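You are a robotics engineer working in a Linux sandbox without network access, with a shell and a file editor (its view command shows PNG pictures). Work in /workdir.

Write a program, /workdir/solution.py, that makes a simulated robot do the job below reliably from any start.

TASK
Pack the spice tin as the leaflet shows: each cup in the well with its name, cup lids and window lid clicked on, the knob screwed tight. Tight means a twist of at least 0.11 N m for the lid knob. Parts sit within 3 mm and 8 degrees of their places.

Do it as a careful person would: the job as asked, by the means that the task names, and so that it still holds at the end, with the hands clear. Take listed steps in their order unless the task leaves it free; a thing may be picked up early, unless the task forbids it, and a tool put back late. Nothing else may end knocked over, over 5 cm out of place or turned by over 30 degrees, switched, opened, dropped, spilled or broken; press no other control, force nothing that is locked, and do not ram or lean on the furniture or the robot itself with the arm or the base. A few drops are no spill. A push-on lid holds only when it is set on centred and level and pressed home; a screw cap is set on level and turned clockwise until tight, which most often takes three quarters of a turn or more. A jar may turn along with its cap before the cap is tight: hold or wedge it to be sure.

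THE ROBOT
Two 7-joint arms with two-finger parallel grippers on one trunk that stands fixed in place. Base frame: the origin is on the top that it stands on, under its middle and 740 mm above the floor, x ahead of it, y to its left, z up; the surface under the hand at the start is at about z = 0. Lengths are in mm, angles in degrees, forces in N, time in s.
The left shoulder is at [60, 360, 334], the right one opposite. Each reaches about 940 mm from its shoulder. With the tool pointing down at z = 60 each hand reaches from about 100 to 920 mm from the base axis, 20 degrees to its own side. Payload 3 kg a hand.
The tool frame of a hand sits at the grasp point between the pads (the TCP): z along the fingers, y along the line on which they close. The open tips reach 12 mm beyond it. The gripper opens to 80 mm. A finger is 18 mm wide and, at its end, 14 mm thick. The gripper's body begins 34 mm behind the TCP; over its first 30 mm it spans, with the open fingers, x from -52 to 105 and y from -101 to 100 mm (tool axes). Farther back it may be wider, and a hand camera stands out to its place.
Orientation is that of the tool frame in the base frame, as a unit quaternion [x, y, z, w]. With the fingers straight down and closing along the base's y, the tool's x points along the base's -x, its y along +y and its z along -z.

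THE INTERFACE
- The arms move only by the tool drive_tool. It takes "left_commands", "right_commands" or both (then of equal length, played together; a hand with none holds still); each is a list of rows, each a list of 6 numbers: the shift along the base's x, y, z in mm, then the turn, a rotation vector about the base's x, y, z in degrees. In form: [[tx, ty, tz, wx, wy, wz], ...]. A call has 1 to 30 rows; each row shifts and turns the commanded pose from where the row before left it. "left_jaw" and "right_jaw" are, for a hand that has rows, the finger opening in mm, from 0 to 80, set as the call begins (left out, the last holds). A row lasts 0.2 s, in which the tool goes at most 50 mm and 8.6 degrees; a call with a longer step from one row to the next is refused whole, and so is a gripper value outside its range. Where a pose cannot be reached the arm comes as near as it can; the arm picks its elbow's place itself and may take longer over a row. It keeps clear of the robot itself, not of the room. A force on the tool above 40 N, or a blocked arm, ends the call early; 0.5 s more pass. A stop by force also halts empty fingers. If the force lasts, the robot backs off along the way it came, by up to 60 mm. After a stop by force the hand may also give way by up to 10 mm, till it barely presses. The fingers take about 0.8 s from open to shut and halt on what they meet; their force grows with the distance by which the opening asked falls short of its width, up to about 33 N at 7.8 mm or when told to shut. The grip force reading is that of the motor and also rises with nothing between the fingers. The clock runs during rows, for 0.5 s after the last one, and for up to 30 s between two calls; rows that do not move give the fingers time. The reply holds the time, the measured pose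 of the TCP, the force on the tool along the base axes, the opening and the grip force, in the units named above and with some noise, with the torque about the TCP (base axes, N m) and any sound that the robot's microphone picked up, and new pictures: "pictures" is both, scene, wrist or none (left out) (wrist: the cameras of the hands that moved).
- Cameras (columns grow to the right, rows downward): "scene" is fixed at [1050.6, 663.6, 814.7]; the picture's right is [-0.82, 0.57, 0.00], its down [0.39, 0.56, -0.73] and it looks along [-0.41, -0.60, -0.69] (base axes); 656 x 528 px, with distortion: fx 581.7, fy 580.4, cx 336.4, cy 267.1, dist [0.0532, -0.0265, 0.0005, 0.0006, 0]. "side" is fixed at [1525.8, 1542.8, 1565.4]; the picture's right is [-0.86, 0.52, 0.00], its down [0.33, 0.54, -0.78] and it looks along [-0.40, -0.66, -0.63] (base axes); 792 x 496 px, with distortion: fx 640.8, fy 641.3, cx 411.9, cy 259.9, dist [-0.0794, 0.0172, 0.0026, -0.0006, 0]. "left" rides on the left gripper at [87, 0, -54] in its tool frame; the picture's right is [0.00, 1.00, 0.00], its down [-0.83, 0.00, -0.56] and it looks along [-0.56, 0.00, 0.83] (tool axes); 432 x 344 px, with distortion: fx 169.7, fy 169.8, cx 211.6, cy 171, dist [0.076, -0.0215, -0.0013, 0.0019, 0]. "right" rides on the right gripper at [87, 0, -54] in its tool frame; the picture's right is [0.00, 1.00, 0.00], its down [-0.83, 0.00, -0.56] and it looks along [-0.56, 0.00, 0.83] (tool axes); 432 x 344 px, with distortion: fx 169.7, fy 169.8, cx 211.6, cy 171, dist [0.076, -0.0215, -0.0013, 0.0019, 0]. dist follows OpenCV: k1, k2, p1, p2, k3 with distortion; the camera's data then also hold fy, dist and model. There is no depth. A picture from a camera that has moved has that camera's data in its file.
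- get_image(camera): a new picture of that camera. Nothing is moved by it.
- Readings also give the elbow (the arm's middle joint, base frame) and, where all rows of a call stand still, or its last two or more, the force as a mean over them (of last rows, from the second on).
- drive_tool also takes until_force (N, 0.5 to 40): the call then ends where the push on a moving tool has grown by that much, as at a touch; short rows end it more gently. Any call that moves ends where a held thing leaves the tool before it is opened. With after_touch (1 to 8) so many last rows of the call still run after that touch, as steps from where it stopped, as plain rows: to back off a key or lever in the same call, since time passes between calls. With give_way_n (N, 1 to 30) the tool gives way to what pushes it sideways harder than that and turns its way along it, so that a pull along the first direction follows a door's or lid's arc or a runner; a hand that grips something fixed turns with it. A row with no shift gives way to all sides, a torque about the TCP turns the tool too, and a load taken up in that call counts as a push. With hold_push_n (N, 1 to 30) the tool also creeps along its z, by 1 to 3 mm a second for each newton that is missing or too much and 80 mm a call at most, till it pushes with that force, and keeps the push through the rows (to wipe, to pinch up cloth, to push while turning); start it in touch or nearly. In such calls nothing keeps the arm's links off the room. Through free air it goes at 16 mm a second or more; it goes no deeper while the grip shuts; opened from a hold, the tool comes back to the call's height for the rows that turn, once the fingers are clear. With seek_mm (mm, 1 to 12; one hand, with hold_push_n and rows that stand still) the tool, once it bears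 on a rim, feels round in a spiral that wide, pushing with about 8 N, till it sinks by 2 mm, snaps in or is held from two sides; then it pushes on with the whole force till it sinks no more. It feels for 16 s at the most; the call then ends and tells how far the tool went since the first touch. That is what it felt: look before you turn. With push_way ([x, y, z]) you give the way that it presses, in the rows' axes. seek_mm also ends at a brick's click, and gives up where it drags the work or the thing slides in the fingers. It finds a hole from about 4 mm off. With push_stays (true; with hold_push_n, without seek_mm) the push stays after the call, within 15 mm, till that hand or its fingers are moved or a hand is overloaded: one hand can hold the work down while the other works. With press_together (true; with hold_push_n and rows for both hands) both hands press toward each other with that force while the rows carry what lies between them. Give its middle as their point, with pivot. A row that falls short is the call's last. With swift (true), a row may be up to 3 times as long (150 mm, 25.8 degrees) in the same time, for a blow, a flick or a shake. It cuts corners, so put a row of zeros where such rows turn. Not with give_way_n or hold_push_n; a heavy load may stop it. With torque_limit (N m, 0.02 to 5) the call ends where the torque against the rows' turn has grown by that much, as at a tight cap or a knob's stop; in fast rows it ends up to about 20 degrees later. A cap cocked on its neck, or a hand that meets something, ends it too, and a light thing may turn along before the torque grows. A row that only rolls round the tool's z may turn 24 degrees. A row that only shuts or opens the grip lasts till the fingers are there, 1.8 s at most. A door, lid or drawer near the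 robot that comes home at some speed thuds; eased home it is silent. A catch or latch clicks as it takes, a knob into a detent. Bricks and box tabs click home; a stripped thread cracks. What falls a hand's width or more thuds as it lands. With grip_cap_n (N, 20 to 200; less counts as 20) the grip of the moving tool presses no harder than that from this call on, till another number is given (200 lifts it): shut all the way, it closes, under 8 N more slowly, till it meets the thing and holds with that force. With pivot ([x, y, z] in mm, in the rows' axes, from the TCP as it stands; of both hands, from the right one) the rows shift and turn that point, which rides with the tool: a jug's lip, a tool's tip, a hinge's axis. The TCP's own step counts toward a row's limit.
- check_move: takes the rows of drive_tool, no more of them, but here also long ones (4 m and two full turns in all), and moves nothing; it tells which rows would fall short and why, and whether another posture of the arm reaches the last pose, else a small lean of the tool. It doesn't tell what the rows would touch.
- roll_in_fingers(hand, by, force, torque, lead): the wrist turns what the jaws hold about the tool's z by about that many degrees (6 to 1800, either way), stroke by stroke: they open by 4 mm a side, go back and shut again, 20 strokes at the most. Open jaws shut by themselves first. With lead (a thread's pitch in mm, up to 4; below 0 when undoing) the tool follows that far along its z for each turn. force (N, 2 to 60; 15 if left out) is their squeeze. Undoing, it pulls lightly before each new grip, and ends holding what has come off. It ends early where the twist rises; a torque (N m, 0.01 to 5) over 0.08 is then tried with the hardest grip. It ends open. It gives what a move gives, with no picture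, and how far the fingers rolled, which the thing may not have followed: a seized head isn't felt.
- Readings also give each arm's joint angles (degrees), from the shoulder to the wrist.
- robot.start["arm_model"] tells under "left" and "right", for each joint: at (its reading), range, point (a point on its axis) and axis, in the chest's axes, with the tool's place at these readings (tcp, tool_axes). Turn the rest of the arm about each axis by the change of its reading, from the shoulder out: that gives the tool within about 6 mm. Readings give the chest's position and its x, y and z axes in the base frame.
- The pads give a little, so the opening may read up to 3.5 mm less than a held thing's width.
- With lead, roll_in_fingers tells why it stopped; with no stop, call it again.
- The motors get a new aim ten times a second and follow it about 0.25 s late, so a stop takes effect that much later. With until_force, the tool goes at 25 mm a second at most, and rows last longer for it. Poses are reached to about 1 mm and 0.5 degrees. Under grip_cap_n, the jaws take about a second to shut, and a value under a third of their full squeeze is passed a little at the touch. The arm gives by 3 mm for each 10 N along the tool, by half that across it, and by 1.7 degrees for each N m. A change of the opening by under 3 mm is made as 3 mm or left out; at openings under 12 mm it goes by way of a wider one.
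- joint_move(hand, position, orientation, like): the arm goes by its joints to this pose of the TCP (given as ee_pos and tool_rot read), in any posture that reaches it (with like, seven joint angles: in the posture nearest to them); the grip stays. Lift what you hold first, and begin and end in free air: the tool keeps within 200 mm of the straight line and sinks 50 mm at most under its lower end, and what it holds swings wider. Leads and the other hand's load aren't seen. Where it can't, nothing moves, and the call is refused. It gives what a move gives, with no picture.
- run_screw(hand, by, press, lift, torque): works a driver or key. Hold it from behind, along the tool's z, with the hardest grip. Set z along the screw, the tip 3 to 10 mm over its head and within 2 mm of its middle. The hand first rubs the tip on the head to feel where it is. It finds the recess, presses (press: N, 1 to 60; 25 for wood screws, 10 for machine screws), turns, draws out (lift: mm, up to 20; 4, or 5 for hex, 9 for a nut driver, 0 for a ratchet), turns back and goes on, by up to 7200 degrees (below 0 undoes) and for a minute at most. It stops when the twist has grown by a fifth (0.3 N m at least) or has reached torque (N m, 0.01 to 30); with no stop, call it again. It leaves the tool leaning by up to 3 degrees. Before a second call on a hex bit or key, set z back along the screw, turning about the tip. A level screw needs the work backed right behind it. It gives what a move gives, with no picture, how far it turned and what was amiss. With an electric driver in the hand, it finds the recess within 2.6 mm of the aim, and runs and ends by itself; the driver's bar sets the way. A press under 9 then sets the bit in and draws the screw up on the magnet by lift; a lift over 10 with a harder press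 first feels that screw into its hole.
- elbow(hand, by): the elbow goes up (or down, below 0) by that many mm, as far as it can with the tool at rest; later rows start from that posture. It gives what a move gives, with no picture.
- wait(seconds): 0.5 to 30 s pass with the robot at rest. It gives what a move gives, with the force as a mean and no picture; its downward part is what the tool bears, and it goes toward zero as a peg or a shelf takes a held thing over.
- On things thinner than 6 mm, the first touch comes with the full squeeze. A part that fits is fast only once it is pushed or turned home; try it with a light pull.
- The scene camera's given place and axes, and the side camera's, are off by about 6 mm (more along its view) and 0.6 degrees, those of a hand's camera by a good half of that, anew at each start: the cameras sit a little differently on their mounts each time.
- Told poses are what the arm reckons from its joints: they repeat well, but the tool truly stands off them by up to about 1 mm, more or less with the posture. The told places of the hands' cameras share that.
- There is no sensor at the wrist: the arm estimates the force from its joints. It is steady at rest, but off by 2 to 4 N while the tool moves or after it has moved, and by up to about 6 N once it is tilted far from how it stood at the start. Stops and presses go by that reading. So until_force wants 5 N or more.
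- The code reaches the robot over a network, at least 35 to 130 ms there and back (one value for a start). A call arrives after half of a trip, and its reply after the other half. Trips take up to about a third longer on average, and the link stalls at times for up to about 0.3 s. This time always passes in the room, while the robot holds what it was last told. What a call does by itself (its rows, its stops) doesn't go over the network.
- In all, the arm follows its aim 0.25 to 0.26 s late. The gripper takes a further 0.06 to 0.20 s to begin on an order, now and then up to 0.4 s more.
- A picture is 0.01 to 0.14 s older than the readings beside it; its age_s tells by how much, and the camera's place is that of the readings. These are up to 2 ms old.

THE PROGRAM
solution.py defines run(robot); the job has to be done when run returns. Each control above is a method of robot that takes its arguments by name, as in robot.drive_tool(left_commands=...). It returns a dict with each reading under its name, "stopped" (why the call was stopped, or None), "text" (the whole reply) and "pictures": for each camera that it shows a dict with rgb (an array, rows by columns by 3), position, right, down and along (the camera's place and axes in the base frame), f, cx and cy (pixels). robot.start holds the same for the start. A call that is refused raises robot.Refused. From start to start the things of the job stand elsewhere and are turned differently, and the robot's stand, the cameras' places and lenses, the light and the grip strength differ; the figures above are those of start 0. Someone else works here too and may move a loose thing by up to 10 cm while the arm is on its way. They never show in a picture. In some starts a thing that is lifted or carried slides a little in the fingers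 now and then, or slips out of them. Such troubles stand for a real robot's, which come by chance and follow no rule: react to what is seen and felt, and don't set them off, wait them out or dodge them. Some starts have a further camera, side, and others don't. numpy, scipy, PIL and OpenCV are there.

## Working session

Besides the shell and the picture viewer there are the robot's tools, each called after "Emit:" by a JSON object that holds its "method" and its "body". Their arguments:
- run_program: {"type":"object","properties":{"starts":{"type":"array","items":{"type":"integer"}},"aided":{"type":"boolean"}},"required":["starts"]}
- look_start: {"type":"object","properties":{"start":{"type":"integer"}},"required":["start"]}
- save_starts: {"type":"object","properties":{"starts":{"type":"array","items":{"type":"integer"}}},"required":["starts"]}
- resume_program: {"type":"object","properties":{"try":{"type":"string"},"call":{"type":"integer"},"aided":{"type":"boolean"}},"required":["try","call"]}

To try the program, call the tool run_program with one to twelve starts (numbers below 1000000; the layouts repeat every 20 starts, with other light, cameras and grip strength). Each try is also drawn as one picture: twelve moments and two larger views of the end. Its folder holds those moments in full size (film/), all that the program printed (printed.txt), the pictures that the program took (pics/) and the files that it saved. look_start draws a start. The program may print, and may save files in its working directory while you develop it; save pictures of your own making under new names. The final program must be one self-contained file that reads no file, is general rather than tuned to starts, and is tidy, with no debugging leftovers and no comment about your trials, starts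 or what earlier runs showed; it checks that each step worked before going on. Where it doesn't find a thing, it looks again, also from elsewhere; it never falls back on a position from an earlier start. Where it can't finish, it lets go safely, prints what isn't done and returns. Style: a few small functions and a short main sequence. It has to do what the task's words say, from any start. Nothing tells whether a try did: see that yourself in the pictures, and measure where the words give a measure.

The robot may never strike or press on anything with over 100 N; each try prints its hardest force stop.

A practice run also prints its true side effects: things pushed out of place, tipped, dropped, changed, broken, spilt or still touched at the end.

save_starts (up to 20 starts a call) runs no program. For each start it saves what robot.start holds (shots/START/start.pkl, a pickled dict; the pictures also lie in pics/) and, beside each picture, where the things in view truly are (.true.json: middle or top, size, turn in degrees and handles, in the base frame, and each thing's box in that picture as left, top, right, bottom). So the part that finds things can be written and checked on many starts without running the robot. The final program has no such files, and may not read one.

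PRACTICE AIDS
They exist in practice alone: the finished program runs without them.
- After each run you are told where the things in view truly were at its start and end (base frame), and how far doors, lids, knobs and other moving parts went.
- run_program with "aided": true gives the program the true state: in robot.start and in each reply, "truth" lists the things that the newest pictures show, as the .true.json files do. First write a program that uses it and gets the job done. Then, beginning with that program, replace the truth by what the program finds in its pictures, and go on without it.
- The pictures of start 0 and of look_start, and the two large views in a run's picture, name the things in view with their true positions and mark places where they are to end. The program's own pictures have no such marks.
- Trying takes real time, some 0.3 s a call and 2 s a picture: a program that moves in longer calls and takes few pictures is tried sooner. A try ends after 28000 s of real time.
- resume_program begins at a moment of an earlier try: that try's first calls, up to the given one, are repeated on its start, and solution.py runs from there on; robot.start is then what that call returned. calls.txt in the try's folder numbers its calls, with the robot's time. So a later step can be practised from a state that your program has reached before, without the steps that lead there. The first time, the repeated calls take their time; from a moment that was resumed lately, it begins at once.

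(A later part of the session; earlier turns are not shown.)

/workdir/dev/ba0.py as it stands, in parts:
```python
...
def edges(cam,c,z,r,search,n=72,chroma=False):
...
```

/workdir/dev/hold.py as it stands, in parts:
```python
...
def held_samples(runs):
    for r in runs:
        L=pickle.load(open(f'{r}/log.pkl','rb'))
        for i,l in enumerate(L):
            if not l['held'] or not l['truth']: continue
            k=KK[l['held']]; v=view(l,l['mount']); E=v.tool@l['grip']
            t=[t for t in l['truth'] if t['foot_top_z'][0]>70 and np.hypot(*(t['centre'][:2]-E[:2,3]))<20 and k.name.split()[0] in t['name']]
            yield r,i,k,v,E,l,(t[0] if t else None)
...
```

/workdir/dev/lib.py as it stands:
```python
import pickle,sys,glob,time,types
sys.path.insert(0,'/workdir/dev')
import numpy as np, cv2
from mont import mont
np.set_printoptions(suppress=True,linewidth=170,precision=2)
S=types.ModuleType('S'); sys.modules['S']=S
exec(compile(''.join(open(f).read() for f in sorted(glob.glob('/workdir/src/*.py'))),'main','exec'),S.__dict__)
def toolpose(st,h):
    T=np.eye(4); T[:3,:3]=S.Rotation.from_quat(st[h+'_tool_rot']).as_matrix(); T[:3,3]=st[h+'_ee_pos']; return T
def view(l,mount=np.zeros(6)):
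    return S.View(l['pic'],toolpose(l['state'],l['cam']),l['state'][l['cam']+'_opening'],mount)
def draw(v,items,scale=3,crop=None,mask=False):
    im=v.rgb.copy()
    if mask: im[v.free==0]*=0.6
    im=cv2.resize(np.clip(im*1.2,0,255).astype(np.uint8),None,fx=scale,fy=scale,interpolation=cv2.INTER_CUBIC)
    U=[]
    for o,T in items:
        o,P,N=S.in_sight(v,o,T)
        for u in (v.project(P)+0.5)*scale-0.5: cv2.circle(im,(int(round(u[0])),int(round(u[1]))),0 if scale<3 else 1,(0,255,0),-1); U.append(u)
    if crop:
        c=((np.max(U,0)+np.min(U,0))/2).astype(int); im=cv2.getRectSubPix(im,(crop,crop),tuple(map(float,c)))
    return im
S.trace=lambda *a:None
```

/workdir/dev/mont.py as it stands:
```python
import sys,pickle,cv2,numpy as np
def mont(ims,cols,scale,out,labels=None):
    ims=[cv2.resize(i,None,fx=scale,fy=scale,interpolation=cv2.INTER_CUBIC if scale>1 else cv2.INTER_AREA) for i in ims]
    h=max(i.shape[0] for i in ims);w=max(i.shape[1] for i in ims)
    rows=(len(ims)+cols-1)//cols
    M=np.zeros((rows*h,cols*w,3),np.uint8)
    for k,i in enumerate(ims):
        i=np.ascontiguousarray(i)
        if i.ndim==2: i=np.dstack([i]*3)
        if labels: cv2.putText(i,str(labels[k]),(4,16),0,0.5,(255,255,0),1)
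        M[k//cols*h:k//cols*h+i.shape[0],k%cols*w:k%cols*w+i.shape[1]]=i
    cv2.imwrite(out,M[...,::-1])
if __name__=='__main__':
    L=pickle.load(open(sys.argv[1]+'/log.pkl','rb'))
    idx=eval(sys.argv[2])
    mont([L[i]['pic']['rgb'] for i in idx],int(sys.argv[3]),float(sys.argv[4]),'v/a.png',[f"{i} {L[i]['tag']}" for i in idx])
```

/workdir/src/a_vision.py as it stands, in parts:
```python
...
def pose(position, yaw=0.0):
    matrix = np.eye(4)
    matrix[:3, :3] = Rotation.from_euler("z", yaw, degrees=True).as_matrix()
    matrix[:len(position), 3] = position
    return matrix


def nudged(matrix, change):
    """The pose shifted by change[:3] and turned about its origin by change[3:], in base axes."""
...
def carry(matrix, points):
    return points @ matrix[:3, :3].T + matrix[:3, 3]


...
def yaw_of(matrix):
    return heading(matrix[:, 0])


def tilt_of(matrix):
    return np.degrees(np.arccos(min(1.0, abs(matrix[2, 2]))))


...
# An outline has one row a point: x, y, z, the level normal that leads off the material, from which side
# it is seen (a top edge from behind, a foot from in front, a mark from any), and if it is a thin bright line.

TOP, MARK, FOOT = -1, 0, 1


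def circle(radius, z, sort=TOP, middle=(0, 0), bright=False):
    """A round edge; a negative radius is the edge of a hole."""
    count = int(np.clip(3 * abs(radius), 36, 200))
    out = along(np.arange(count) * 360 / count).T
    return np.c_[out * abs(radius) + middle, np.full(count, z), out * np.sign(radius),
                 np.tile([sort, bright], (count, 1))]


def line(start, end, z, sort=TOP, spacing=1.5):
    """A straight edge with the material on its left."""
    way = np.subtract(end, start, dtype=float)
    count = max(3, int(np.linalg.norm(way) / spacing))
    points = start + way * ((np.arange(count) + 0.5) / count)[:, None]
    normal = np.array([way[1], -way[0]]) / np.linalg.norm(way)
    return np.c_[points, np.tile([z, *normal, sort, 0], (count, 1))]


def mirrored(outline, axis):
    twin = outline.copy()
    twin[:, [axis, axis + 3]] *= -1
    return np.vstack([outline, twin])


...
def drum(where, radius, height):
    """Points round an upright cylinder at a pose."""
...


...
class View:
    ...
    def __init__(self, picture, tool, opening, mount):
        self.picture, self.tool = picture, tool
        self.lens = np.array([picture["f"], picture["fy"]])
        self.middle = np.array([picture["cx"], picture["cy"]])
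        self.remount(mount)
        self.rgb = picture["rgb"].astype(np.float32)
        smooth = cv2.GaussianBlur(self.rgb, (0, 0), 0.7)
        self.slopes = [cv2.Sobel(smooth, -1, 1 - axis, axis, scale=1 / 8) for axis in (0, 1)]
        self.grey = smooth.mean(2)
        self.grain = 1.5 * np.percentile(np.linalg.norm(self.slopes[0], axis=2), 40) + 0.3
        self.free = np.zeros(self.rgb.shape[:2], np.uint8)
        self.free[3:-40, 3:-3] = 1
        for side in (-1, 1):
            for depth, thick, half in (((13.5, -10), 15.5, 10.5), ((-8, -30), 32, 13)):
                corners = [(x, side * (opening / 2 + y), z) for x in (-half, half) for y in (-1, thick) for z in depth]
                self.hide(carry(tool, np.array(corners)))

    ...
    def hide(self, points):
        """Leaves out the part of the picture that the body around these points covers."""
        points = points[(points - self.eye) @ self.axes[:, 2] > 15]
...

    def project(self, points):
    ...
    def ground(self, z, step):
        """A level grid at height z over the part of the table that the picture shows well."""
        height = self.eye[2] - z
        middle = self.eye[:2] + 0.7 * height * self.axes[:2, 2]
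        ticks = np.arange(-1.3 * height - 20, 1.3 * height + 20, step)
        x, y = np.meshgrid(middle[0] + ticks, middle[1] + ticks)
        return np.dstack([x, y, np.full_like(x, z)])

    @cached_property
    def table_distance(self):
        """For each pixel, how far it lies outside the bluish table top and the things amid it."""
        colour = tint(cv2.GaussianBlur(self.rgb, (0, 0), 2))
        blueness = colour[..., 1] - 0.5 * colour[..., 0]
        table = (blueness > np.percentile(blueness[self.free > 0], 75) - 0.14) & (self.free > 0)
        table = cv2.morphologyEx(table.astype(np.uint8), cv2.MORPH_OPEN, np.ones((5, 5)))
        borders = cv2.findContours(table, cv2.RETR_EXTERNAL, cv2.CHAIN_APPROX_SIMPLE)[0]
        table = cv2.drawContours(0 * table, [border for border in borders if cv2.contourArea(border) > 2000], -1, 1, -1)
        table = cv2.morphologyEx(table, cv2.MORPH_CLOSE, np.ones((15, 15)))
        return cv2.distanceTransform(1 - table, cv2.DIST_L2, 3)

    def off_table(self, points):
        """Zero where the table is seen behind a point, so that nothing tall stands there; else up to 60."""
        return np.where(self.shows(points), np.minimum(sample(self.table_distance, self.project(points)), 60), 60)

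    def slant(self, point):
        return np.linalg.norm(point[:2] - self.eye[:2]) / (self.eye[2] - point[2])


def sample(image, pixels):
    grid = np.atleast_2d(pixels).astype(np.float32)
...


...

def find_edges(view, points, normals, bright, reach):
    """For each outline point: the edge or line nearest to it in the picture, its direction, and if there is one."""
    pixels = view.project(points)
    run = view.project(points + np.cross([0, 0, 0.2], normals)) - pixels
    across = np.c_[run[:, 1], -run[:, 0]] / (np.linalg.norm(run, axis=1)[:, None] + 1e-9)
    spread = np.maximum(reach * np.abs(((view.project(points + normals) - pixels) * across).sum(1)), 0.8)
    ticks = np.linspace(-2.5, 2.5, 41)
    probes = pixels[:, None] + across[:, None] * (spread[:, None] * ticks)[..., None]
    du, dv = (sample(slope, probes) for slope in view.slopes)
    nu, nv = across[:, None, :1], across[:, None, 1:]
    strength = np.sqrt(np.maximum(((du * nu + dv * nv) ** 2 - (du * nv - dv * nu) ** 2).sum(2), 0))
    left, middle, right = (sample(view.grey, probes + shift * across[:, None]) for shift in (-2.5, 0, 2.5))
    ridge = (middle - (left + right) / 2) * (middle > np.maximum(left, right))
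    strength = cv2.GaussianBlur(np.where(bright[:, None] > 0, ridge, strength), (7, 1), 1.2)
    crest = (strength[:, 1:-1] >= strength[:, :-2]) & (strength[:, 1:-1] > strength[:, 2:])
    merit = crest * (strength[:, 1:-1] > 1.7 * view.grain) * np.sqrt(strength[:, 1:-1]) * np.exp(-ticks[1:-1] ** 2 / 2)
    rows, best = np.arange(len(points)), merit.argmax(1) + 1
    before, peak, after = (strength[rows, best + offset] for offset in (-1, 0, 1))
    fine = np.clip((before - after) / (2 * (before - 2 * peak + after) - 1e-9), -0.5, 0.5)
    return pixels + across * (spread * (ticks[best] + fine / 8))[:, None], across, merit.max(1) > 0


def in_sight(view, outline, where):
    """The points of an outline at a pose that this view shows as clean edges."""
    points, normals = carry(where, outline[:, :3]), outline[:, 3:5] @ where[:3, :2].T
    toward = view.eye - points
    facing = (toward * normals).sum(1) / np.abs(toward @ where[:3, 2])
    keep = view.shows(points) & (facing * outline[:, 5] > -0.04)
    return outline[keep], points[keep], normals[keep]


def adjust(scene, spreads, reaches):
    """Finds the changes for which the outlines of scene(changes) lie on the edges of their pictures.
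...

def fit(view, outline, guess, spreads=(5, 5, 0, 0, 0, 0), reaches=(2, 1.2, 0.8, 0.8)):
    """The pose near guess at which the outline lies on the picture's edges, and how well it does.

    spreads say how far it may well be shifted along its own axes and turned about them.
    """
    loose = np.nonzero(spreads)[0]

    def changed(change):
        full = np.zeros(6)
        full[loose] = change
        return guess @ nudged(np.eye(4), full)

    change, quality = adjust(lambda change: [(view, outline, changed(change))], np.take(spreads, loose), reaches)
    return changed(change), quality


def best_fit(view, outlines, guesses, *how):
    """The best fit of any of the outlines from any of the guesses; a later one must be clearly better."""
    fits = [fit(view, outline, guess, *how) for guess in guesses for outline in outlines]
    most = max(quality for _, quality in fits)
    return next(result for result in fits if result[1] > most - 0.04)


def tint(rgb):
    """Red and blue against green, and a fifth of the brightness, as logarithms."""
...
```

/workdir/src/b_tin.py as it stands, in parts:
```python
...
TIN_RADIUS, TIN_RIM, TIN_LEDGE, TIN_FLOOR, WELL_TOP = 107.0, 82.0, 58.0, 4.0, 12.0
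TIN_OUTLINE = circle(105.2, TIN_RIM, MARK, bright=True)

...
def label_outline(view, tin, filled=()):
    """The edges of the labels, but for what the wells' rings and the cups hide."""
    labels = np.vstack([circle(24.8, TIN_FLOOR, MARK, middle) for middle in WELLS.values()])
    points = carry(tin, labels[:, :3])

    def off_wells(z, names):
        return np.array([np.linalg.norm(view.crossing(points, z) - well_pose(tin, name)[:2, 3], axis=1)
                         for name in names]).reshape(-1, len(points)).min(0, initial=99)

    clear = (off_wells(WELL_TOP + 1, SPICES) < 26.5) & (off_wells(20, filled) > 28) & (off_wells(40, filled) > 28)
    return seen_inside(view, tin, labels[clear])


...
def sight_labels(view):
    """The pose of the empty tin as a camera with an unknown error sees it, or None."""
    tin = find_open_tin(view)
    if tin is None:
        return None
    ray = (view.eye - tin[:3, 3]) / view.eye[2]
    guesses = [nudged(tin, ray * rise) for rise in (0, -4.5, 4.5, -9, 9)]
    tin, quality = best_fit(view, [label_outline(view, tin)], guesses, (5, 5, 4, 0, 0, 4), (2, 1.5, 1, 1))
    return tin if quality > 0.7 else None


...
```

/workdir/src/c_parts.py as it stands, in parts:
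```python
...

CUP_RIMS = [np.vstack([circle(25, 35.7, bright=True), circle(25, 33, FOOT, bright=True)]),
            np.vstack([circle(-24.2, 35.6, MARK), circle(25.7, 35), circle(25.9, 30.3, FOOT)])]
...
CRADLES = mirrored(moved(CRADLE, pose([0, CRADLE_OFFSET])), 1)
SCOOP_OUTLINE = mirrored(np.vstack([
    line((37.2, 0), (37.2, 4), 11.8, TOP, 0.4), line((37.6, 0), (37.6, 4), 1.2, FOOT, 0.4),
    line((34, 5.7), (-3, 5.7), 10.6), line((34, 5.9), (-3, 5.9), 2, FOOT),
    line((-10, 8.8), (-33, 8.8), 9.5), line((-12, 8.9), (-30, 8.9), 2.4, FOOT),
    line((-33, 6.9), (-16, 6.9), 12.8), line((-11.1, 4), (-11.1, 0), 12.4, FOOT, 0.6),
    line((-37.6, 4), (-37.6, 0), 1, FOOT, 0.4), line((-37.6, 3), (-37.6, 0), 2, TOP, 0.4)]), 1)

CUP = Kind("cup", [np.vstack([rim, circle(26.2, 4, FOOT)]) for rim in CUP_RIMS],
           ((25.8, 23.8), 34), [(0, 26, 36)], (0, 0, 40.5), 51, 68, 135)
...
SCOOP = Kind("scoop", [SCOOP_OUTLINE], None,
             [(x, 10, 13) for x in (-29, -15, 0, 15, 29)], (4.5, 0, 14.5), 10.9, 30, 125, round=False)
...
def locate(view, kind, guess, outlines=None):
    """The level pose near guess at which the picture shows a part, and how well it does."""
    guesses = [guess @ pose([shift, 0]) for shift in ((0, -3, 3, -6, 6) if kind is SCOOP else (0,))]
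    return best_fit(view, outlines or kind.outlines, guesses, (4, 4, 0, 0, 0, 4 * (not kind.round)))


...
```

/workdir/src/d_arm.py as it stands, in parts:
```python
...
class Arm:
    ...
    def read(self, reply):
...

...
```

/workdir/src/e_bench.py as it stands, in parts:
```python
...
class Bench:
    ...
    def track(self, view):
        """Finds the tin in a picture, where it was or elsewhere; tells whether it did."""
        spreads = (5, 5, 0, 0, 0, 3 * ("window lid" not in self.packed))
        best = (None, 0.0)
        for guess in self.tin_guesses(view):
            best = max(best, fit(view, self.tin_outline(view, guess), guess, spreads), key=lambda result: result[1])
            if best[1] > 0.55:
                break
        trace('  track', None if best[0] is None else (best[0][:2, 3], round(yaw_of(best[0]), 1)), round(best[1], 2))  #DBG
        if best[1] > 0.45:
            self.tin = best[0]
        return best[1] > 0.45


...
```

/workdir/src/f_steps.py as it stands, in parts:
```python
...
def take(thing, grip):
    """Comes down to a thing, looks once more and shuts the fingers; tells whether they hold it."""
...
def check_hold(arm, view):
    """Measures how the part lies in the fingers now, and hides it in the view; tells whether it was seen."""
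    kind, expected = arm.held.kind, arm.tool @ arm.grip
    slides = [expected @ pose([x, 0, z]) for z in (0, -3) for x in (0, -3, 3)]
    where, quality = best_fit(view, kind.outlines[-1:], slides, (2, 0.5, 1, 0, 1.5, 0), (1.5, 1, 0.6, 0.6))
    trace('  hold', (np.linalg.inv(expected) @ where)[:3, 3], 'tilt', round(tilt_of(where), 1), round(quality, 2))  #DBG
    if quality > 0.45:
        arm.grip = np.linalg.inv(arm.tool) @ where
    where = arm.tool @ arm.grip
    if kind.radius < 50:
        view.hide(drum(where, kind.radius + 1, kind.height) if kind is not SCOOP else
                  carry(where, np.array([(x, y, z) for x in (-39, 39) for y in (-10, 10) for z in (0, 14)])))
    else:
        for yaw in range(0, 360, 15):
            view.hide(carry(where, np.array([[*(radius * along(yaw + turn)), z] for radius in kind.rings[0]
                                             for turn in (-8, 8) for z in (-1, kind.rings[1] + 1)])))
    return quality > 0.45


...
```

```bash
cd /workdir && python3 - <<'EOF'
p='src/a_vision.py'; s=open(p).read()
s=s.replace('''# it is seen (a top edge from behind, a foot from in front, a mark from any), and if it is a thin bright line.

TOP, MARK, FOOT = -1, 0, 1
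''','''# it is seen (a top edge from behind, a foot from in front, a mark from any), and how it looks (any edge,
# a thin bright line, or the border of wood).

TOP, MARK, FOOT = -1, 0, 1
EDGE, BRIGHT, WOOD = 0, 1, 2
''')
s=s.replace("middle=(0, 0), bright=False):","look=EDGE, middle=(0, 0)):").replace("np.tile([sort, bright],","np.tile([sort, look],")
s=s.replace("def line(start, end, z, sort=TOP, spacing=1.5):","def line(start, end, z, sort=TOP, look=EDGE, spacing=1.5):").replace("[z, *normal, sort, 0]","[z, *normal, sort, look]")
s=s.replace('''        self.grey = smooth.mean(2)
''','''        self.grey, self.yellow = smooth.mean(2), -tint(cv2.GaussianBlur(self.rgb, (0, 0), 1.2))[..., 1]
''')
a=s.index('def find_edges'); b=s.index('def in_sight')
s=s[:a]+'''def find_edges(view, points, normals, looks, reach):
    """For each outline point: the edge or line nearest to it in the picture, its direction, and if there is one."""
    pixels = view.project(points)
    run, out = (view.project(points + way) - pixels for way in (np.cross([0, 0, 0.2], normals), normals))
    across = np.c_[run[:, 1], -run[:, 0]] / (np.linalg.norm(run, axis=1)[:, None] + 1e-9)
    across *= np.where((out * across).sum(1) < 0, -1, 1)[:, None]
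    spread = np.maximum(reach * (out * across).sum(1), 0.8)
    ticks = np.linspace(-2.5, 2.5, 41)
    probes = pixels[:, None] + across[:, None] * (spread[:, None] * ticks)[..., None]

    def profile(image, shift=0.0):
        return sample(image, probes + shift * across[:, None])

    (du, dv), nu, nv = map(profile, view.slopes), across[:, None, :1], across[:, None, 1:]
    step = np.sqrt(np.maximum(((du * nu + dv * nv) ** 2 - (du * nv - dv * nu) ** 2).sum(2), 0))
    inner, middle, outer = (profile(view.grey, shift) for shift in (-2.5, 0, 2.5))
    ridge = (middle - (inner + outer) / 2) * (middle > np.maximum(inner, outer))
    strength = cv2.GaussianBlur(np.where(looks[:, None] == BRIGHT, ridge, step), (7, 1), 1.2)
    inner, outer = (profile(view.yellow, shift) for shift in (-3, 3))
    likely = (strength > 1.7 * view.grain) & ((looks[:, None] != WOOD) | (inner > np.maximum(outer + 0.08, 0.2)))
    likely &= (strength >= np.roll(strength, 1, 1)) & (strength > np.roll(strength, -1, 1))
    merit = (likely * np.sqrt(strength) * np.exp(-ticks ** 2 / 2))[:, 1:-1]
    rows, best = np.arange(len(points)), merit.argmax(1) + 1
    before, peak, after = (strength[rows, best + offset] for offset in (-1, 0, 1))
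    fine = np.clip((before - after) / (2 * (before - 2 * peak + after) - 1e-9), -0.5, 0.5)
    return pixels + across * (spread * (ticks[best] + fine / 8))[:, None], across, merit.max(1) > 0


'''+s[b:]
open(p,'w').write(s)
p='src/b_tin.py'; s=open(p).read()
s=s.replace("MARK, bright=True)","MARK, BRIGHT)").replace("TIN_FLOOR, MARK, middle)","TIN_FLOOR, MARK, EDGE, middle)")
open(p,'w').write(s)
p='src/c_parts.py'; s=open(p).read()
s=s.replace("circle(25, 35.7, bright=True), circle(25, 33, FOOT, bright=True)","circle(25, 35.7, TOP, BRIGHT), circle(25, 33, FOOT, BRIGHT)")
a=s.index('SCOOP_OUTLINE ='); b=s.index('CUP = Kind')
s=s[:a]+'''SCOOP_OUTLINE = mirrored(np.vstack([
    line((37.2, 0), (37.2, 4), 11.8, TOP, WOOD, 0.4), line((37.6, 0), (37.6, 4), 1.2, FOOT, WOOD, 0.4),
    line((34, 5.7), (-3, 5.7), 10.6, TOP, WOOD), line((34, 5.9), (-3, 5.9), 2, FOOT, WOOD),
    line((-10, 8.8), (-33, 8.8), 9.5, TOP, WOOD), line((-12, 8.9), (-30, 8.9), 2.4, FOOT, WOOD),
    line((-37.6, 4), (-37.6, 0), 1, FOOT, WOOD, 0.4), line((-37.6, 3), (-37.6, 0), 2, TOP, WOOD, 0.4),
    line((-33, 6.9), (-16, 6.9), 12.8), line((-11.1, 4), (-11.1, 0), 12.4, FOOT, EDGE, 0.8)]), 1)

'''+s[b:]
open(p,'w').write(s)
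EOF
cat > dev/t.py <<'EOF'
from lib import *
from hold import held_samples
ims=[]
for r,i,k,v,E,l,t in held_samples(sorted(glob.glob('runs/01[89]*'))):
    if k is not S.SCOOP: continue
    true=S.carry(np.linalg.inv(E),np.array(t['centre']))-[0,0,6.5]
    out=[]
    for x,z in ((0,0),(4,0),(-4,0),(0,3)):
        W,q=S.fit(v,k.outlines[0],E@S.pose([x,0,z]),(3,.5,1,0,1,0),(3,2,1,.6))
        e=S.carry(np.linalg.inv(E)@W,np.array([0,0,6.5]))-[0,0,6.5]
        out.append(f"{e[0]:5.1f} {e[2]:5.1f} t{S.tilt_of(W):.1f} q{q:.2f}")
        if x==z==0: ims.append(draw(v,[(k.outlines[0],W)],2,300)[:,70:230])
    print(r[5:],i,'H' if E[:3,0]@v.tool[:3,0]>0 else 'B',true[[0,2]],t['tilt'],' | '.join(out))
mont(ims,8,1.3,'v/a.png')
EOF
python3 dev/t.py
```

```text
018_start31 90 B [-1.12  0.21] 0   0.6   0.1 t0.2 q0.68 |   0.7   0.0 t0.2 q0.67 |   0.6   0.1 t0.3 q0.67 |  -0.8   1.1 t0.8 q0.69
018_start31 93 B [-0.38 -0.3 ] 0   1.0   0.3 t0.2 q0.63 |   1.1   0.2 t0.2 q0.62 |   0.9   0.4 t0.2 q0.63 |  -0.3   1.2 t0.6 q0.65
018_start31 97 H [-3.73  0.34] 0  -3.7   1.0 t0.2 q0.56 |   6.7  -0.0 t0.9 q0.30 |  -4.0   0.7 t0.2 q0.58 |  -1.7   2.7 t1.2 q0.59
018_start31 100 B [-0.24 -0.33] 0   0.3   0.1 t0.6 q0.88 |   0.4   0.1 t0.5 q0.88 |   0.3   0.1 t0.6 q0.88 |   0.1   0.4 t0.8 q0.89
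018_start32 103 H [-1.75 -0.29] 0  -1.8   0.6 t0.1 q0.64 |  -1.3  -2.3 t6.0 q0.61 |  -2.1   0.3 t0.2 q0.64 |  -0.2   2.1 t0.9 q0.64
018_start32 106 H [-0.03  0.3 ] 0  -0.3   0.3 t0.5 q0.62 |   0.0  -1.9 t4.2 q0.53 |  -0.6   0.1 t0.6 q0.64 |   1.4   1.9 t0.7 q0.61
018_start32 109 H [-0.24 -0.02] 0  -0.5   0.6 t0.6 q0.69 |  -0.3   0.8 t0.4 q0.69 |  -0.8   0.4 t0.7 q0.69 |   0.9   1.9 t0.3 q0.66
018_start32 112 H [-0.01 -0.32] 0  -0.4   0.7 t0.8 q0.58 |  -0.1   0.9 t0.7 q0.58 |  -0.6   0.4 t1.0 q0.56 |   1.1   2.1 t0.1 q0.58
018_start32 115 H [-0.86  0.03] 0  -0.8   0.7 t0.3 q0.59 |  -0.5   0.9 t0.2 q0.56 |  -1.1   0.4 t0.4 q0.58 |   1.0   2.3 t0.8 q0.55
018_start32 118 H [-0.06 -2.78] 2   0.8  -1.4 t2.5 q0.70 |   1.0  -1.2 t2.6 q0.70 |   0.6  -1.6 t2.4 q0.70 |   2.2   1.0 t1.5 q0.55
018_start32 121 H [-0.52 -0.1 ] 0  -0.4   0.4 t0.6 q0.64 |  -0.1   0.6 t0.4 q0.64 |  -0.6   0.2 t0.7 q0.64 |   1.2   1.9 t0.4 q0.64
018_start32 126 H [-3.97 -0.37] 1  -4.0   0.7 t0.5 q0.59 |   4.0   0.4 t0.3 q0.17 |  -4.3   0.4 t0.3 q0.61 |  -2.3   2.2 t1.4 q0.59
019_start32 83 H [0.17 0.08] 0   0.0   0.7 t1.5 q0.69 |   0.3   0.4 t0.3 q0.67 |  -0.2   0.5 t1.6 q0.67 |   2.3   2.9 t0.3 q0.66
019_start33 82 H [-0.52 -0.09] 0   0.1   0.8 t0.3 q0.67 |   0.3   1.0 t0.1 q0.67 |  -0.5   0.2 t0.6 q0.62 |   1.4   2.0 t0.6 q0.64
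019_start33 86 B [-2.22 -0.3 ] 0   0.6  -0.9 t1.5 q0.66 |   4.1  -1.8 t0.3 q0.56 |   0.3  -0.6 t1.2 q0.67 |  -1.0   0.9 t0.1 q0.77
```

View /workdir/v/a.png

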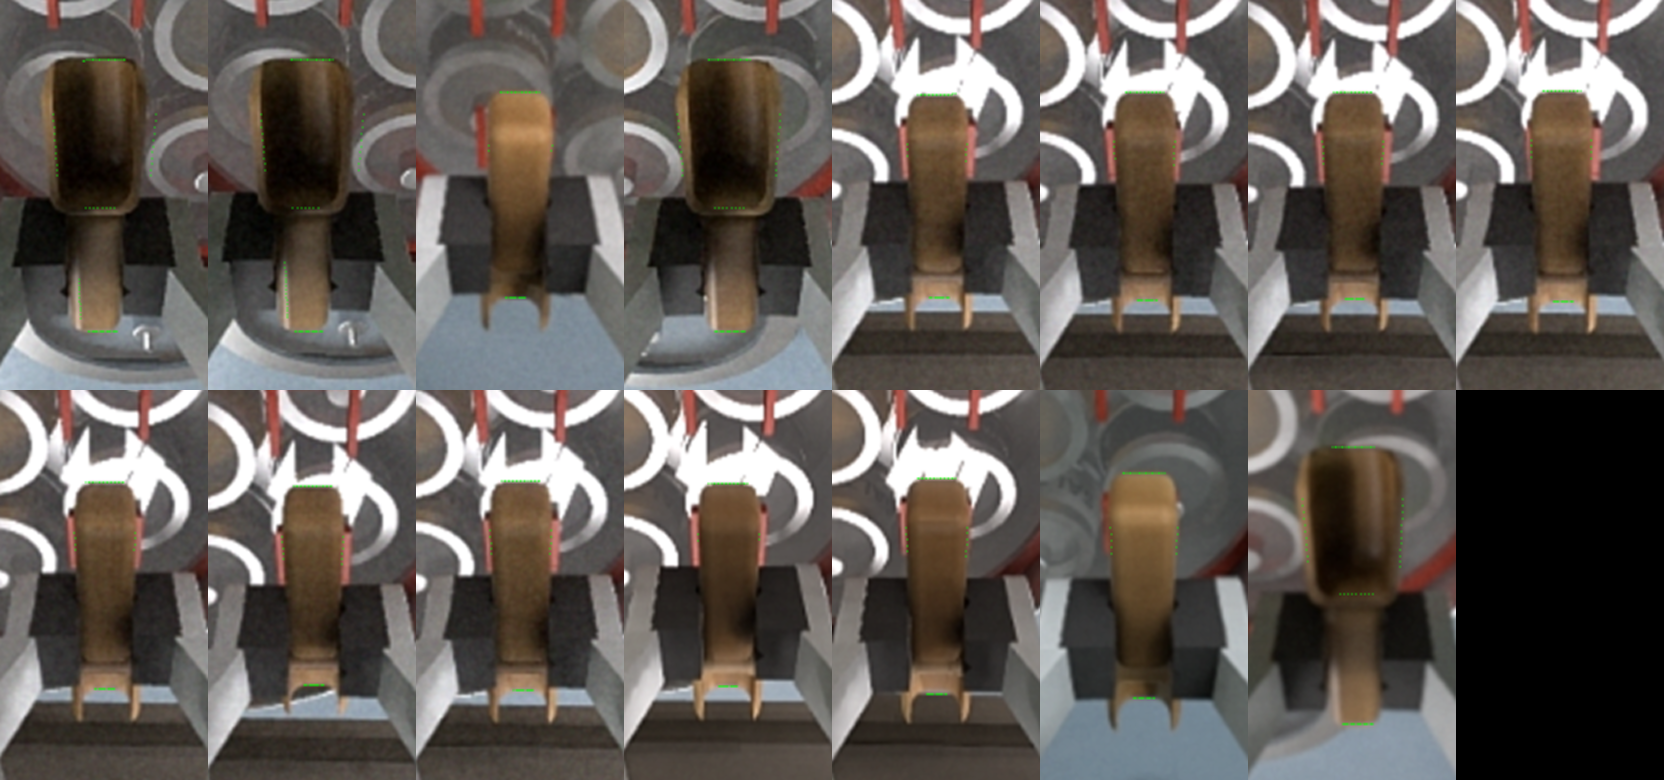

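```bash
cd /workdir && cat > dev/t.py <<'EOF'
from lib import *
ln=lambda a,b,z,s,l: S.mirrored(S.line(a,b,z,s,l,0.5),1)
lines={'handle top':ln((37.2, 0), (37.2, 3.5), 11.8, S.TOP, S.WOOD),'handle foot':ln((37.6, 0), (37.6, 3.5), 1.2, S.FOOT, S.WOOD),
'lip foot':ln((-37.6, 3.5), (-37.6, 0), 1, S.FOOT, S.WOOD),'lip top':ln((-37.6, 3), (-37.6, 0), 2, S.TOP, S.WOOD),'junction':ln((-11.1, 3.5), (-11.1, 0), 12.4, S.FOOT, S.EDGE)}
R={k:[] for k in lines}
for r in sorted(glob.glob('runs/01[5689]*')):
    L=pickle.load(open(f'{r}/log.pkl','rb'))
    for i,l in enumerate(L):
        if i<6 or not np.any(l['mount']): continue
        v=view(l,l['mount'])
        if l['held']!='scoop': v.hide(S.drum(l['tin'],109,85))
        for t in l['truth']:
            if 'scoop' not in t['name'] or t['tilt']>0: continue
            T=S.pose([*t['centre'][:2],0 if t['centre'][2]<10 else t['centre'][2]-6.5],t['yaw'])
            if np.linalg.norm(T[:3,3]-v.eye)>230 or 20<T[2,3]<80: continue
            for k,o in lines.items():
                o,P,N=S.in_sight(v,o,T)
                if len(P)<8: continue
                px,ac,f=S.find_edges(v,P,N,o[:,6],1.5)
                if f.mean()<0.7: continue
                p0=v.project(P); g=((v.project(P+T[:3,0])-p0)*ac).sum(1)
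                d=np.median((((px-p0)*ac).sum(1)/g)[f]); sl=(v.eye-P.mean(0))@T[:3,0]/(v.eye-P.mean(0))[2]
                R[k].append([sl,d,np.linalg.norm(T[:3,3]-v.eye),T[2,3]>80])
for k,v in R.items():
    v=np.array(v); print(k,len(v))
    for lo,hi in ((-2.5,-1.2),(-1.2,-.7),(-.7,-.3),(-.3,0),(0,.3),(.3,.7),(.7,1.2),(1.2,2.5)):
        for held in (0,1):
            m=(v[:,0]>lo)&(v[:,0]<=hi)&(v[:,3]==held)
            if m.sum()>1: print('   slope %.2f'%v[m,0].mean(),'held'*held,m.sum(),'dx %.2f +- %.2f'%(np.median(v[m,1]),v[m,1].std()))
EOF
python3 dev/t.py
```

```text
handle top 64
   slope -1.53  18 dx 0.63 +- 1.14
   slope -2.15 held 3 dx 1.36 +- 0.77
   slope -0.75  13 dx 0.04 +- 0.76
   slope -0.51  21 dx 0.08 +- 0.71
   slope -0.19  9 dx 1.29 +- 0.34
handle foot 53
   slope 0.19  13 dx -0.02 +- 0.71
   slope 0.48  23 dx 0.22 +- 0.31
   slope 0.81  4 dx -0.02 +- 0.36
   slope 0.80 held 9 dx -0.31 +- 0.31
   slope 1.60  4 dx 0.53 +- 0.91
lip foot 48
   slope -1.32  5 dx 1.45 +- 0.43
   slope -0.85  4 dx 2.18 +- 0.32
   slope -0.43  21 dx 0.60 +- 0.59
   slope -0.66 held 4 dx 1.32 +- 0.36
   slope -0.21  12 dx 0.08 +- 0.68
   slope 0.03  2 dx -1.25 +- 0.16
lip top 69
   slope 0.08  18 dx -0.67 +- 0.50
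   slope 0.53  10 dx -0.24 +- 0.51
   slope 0.81  14 dx -0.49 +- 0.44
   slope 1.70  18 dx -0.97 +- 0.71
   slope 1.92 held 9 dx -1.55 +- 0.83
junction 65
   slope -1.63  7 dx 1.17 +- 0.76
   slope -1.28 held 4 dx 1.03 +- 1.45
   slope -0.90  15 dx 1.14 +- 0.69
   slope -0.46  20 dx 0.01 +- 0.59
   slope -0.13  18 dx -0.26 +- 0.46
```

```bash
cd /workdir && python3 - <<'EOF'
p='src/c_parts.py'; s=open(p).read()
s=s.replace("line((37.2, 0), (37.2, 4), 11.8, TOP","line((36.9, 0), (36.9, 4), 12.3, TOP")
s=s.replace("line((-37.6, 4), (-37.6, 0), 1, FOOT, WOOD, 0.4), line((-37.6, 3), (-37.6, 0), 2, TOP, WOOD, 0.4),\n    line((-33, 6.9), (-16, 6.9), 12.8), line((-11.1, 4), (-11.1, 0), 12.4, FOOT, EDGE, 0.8)]), 1)",
"line((-37.9, 3.5), (-37.9, 0), 2.7, MARK, WOOD, 0.4),\n    line((-33, 6.9), (-16, 6.9), 12.8), line((-11.3, 4), (-11.3, 0), 13, FOOT, EDGE, 0.8)]), 1)")
s=s.replace('''    guesses = [guess @ pose([shift, 0]) for shift in ((0, -3, 3, -6, 6) if kind is SCOOP else (0,))]
    return best_fit(view, outlines or kind.outlines, guesses, (4, 4, 0, 0, 0, 4 * (not kind.round)))
''','''    guesses = [guess @ pose([shift, 0]) for shift in ((0, -4, 4) if kind is SCOOP else (0,))]
    return best_fit([view], outlines or kind.outlines, guesses, (4, 4, 0, 0, 0, 4 * (not kind.round)))


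def locate_freely(views, kind, guesses, outlines=None):
    """The pose near the guesses, at any height and tilt, at which several pictures show a part."""
    return best_fit(views, outlines or kind.outlines, guesses, (4, 4, 4, 6, 6, 4 * (not kind.round)))


def search(views, kind, near, others, count=60000):
    """Looks for a part that has fallen near a place and may lie aslant; others are not it."""
    random = np.random.default_rng(0)
    outline = kind.outlines[-1][::len(kind.outlines[-1]) // 40]

    def best_of(places, turns, keep):
        distance = np.linalg.norm(places[:, None] - np.reshape([other[:3, 3] for other in others], (-1, 3)), axis=-1)
        upright = turns.as_matrix()[:, 2, 2]
        lowest = places[:, 2] - (kind is not SCOOP) * 0.8 * kind.radius * np.sqrt(np.maximum(1 - upright ** 2, 0))
        possible = (distance.min(1, initial=99) > 14) & (lowest > -3) & (upright > 0.7)
        places, turns = places[possible], turns[possible]
        order = np.argsort(-sum(view.edginess(outline, places, turns.as_matrix()) for view in views))[:keep]
        return places[order], turns[order]

    def drawn():
        places = np.c_[random.normal(near, 35, (count, 2)), random.uniform(-2, 95, count)]
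        tipping = np.c_[random.normal(0, 1, (count, 2)) * random.choice([2, 8, 18], (count, 1)), np.zeros(count)]
        spin = Rotation.from_euler("z", random.uniform(0, 360, count), degrees=True)
        return places, Rotation.from_rotvec(tipping, degrees=True) * spin

    found = []
    for _ in range(8):
        places, turns = best_of(*drawn(), 150)
        for spread in (4, 3, 2, 1.5, 1, 0.7):
            picks = np.arange(40 * len(places)) % len(places)
            shakes = random.normal(0, spread, (len(picks), 6)) * (np.arange(len(picks)) >= len(places))[:, None]
            twists = Rotation.from_rotvec(shakes[:, 3:] / kind.radius)
            places, turns = best_of(places[picks] + shakes[:, :3], twists * turns[picks], 100)
        found.append(nudged(pose(places[0]), [0, 0, 0, *turns[0].as_rotvec(degrees=True)]))
    return locate_freely(views, kind, found)
''')
open(p,'w').write(s)

p='src/a_vision.py'; s=open(p).read()
s=s.replace("def fit(view, outline, guess,","def fit(views, outline, guess,").replace("lies on the picture's edges, and how well it does.\n\n    spreads","lies on the pictures' edges, and how well it does.\n\n    spreads")
s=s.replace('''    change, quality = adjust(lambda change: [(view, outline, changed(change))], np.take(spreads, loose), reaches)
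''','''    change, quality = adjust(lambda change: [(view, outline, changed(change)) for view in views],
                             np.take(spreads, loose), reaches)
''')
s=s.replace("def best_fit(view, outlines","def best_fit(views, outlines").replace("fits = [fit(view, outline","fits = [fit(views, outline")
s=s.replace('''    def slant(self, point):''','''    @cached_property
    def grain_of_edges(self):
        """For each pixel, the way that the edges near it run, as the cosine and sine of twice their angle."""
        du, dv = self.slopes
        weight = self.free / ((du * du + dv * dv).sum(2) + (3 * self.grain) ** 2)
        return cv2.GaussianBlur(np.dstack([(dv * dv - du * du).sum(2), -2 * (du * dv).sum(2)]) * weight[..., None], (0, 0), 1.2)

    def edginess(self, outline, places, axes):
        """For many poses at once, a rough measure of how well an outline runs along the picture's edges."""
        def turned(vectors):
            return (axes @ vectors.T).transpose(0, 2, 1).astype(np.float32)

        points, normals = turned(outline[:, :3]) + places[:, None], turned(outline[:, 3:6] * [1, 1, 0])
        pixels = self.project(points)
        run = self.project(points + turned(np.cross([0, 0, 1], outline[:, 3:6]))) - pixels
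        angle = 2 * np.arctan2(run[..., 1], run[..., 0])
        seen = ((self.eye - points) * normals).sum(-1) * outline[:, 5] >= 0
        way = np.vstack([sample(self.grain_of_edges, part) for part in np.array_split(pixels, 4)])
        return ((way[..., 0] * np.cos(angle) + way[..., 1] * np.sin(angle)) * seen).sum(1) / seen.sum(1)

    def slant(self, point):''')
open(p,'w').write(s)
p='src/b_tin.py'; s=open(p).read()
s=s.replace("best_fit(view, [label","best_fit([view], [label")
open(p,'w').write(s)
p='src/e_bench.py'; s=open(p).read()
s=s.replace("fit(view, self.tin_outline","fit([view], self.tin_outline")
open(p,'w').write(s)
p='src/f_steps.py'; s=open(p).read()
s=s.replace("best_fit(view, outlines","best_fit([view], outlines")
s=s.replace('''    slides = [expected @ pose([x, 0, z]) for z in (0, -3) for x in (0, -3, 3)]
    where, quality = best_fit(view, kind.outlines[-1:], slides, (2, 0.5, 1, 0, 1.5, 0), (1.5, 1, 0.6, 0.6))
''','''    where, quality = fit([view], kind.outlines[-1], expected, (3, 0.1, 0.7, 0, 1, 0), (2.5, 1.5, 1, 0.6))
''')
open(p,'w').write(s)
EOF
python3 dev/hold.py '018*' '019*'
cat > dev/t.py <<'EOF'
from lib import *
def test(r,idx,kind,name,excl):
    L=pickle.load(open(f'runs/{r}/log.pkl','rb'))
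    V=[view(L[i],L[i]['mount']) for i in idx]; l=L[idx[0]]
    ts=[t for t in l['truth'] if t['name']==name]; t=min(ts,key=lambda t:np.hypot(*(t['centre'][:2]-V[0].tool[:2,3])))
    t0=time.time(); W,q=S.search(V,kind,np.array(t['centre'][:2])+[20,-15],[S.pose([*o['centre'][:2],o['foot_top_z'][0]]) for o in l['truth'] if o is not t and o['name'].split()[-1]==name.split()[-1] and o['size']==t['size']])
    print(name,t['centre'],t['tilt'],t['yaw'],t['foot_top_z'],'->',W[:3,3],round(S.tilt_of(W),1),round(S.yaw_of(W)),round(q,2),round(time.time()-t0),'s')
test('019_start32',(86,87,88,89),S.SCOOP,'spice scoop',0)
test('019_start32',(86,87,88),S.INNER_LID,'inner lid',0)
test('019_start32',(86,87,88),S.CUP_LID,'cup lid',0)
EOF
python3 dev/t.py
```

```text
018_start31 97 scoop true [-3.73  0.3   0.34] 0 est [-3.9  -0.    0.42] 0.7 True
018_start32 103 scoop true [-1.75 -0.16 -0.29] 0 est [-2.01 -0.04  0.06] 0.6 True
018_start32 118 scoop true [-0.06 -0.12 -2.78] 2 est [ 1.02  0.02 -0.53] 1.5 True
018_start32 126 scoop true [-3.97  0.62 -0.37] 1 est [-4.25 -0.02  0.09] 1.0 True
019_start32 59 cup lid true [ 1.77 -0.34 -0.51] 0 est [ 0.29 -0.05 -0.31] 0.2 True
019_start33 42 cup true [-1.3   0.27 -0.3 ] 0 est [-2.85 -0.1   1.73] 0.8 True
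019_start33 46 cup true [-1.29 -0.5  -0.4 ] 0 est [ 0.51 -0.08 -0.65] 0.4 True
019_start33 86 scoop true [-2.22  0.67 -0.3 ] 0 est [-0.19 -0.01 -0.84] 1.5 True
019_start33 90 window lid est [ 0.42  0.32 -2.66] 0.4 True no truth
cup 34 [-0.28  0.02  0.32  0.47] [0.82 0.37 0.7  0.47]
cup lid 20 [-0.48  0.01  0.05  0.18] [0.5  0.36 0.4  0.44]
inner lid 4 [ 0.39  0.16 -0.07  0.31] [0.34 0.71 0.54 0.14]
scoop 15 [0.01 0.02 0.32 0.42] [0.68 0.56 0.64 0.43]
spice scoop [507.0, -49.0, 71.0] 4 -179.0 [62.0, 80.0] -> [507.04 -49.2   64.41] 4.9 180 0.82 22 s
inner lid [502.0, -97.0, 68.0] 0 -179.0 [58.0, 77.0] -> [502.01 -96.72  56.97] 0.4 1 0.74 12 s
cup lid [535.0, -40.0, 44.0] 0 110.0 [34.0, 54.0] -> [ 575.49 -165.67   71.79] 44.6 111 0.36 13 s
```

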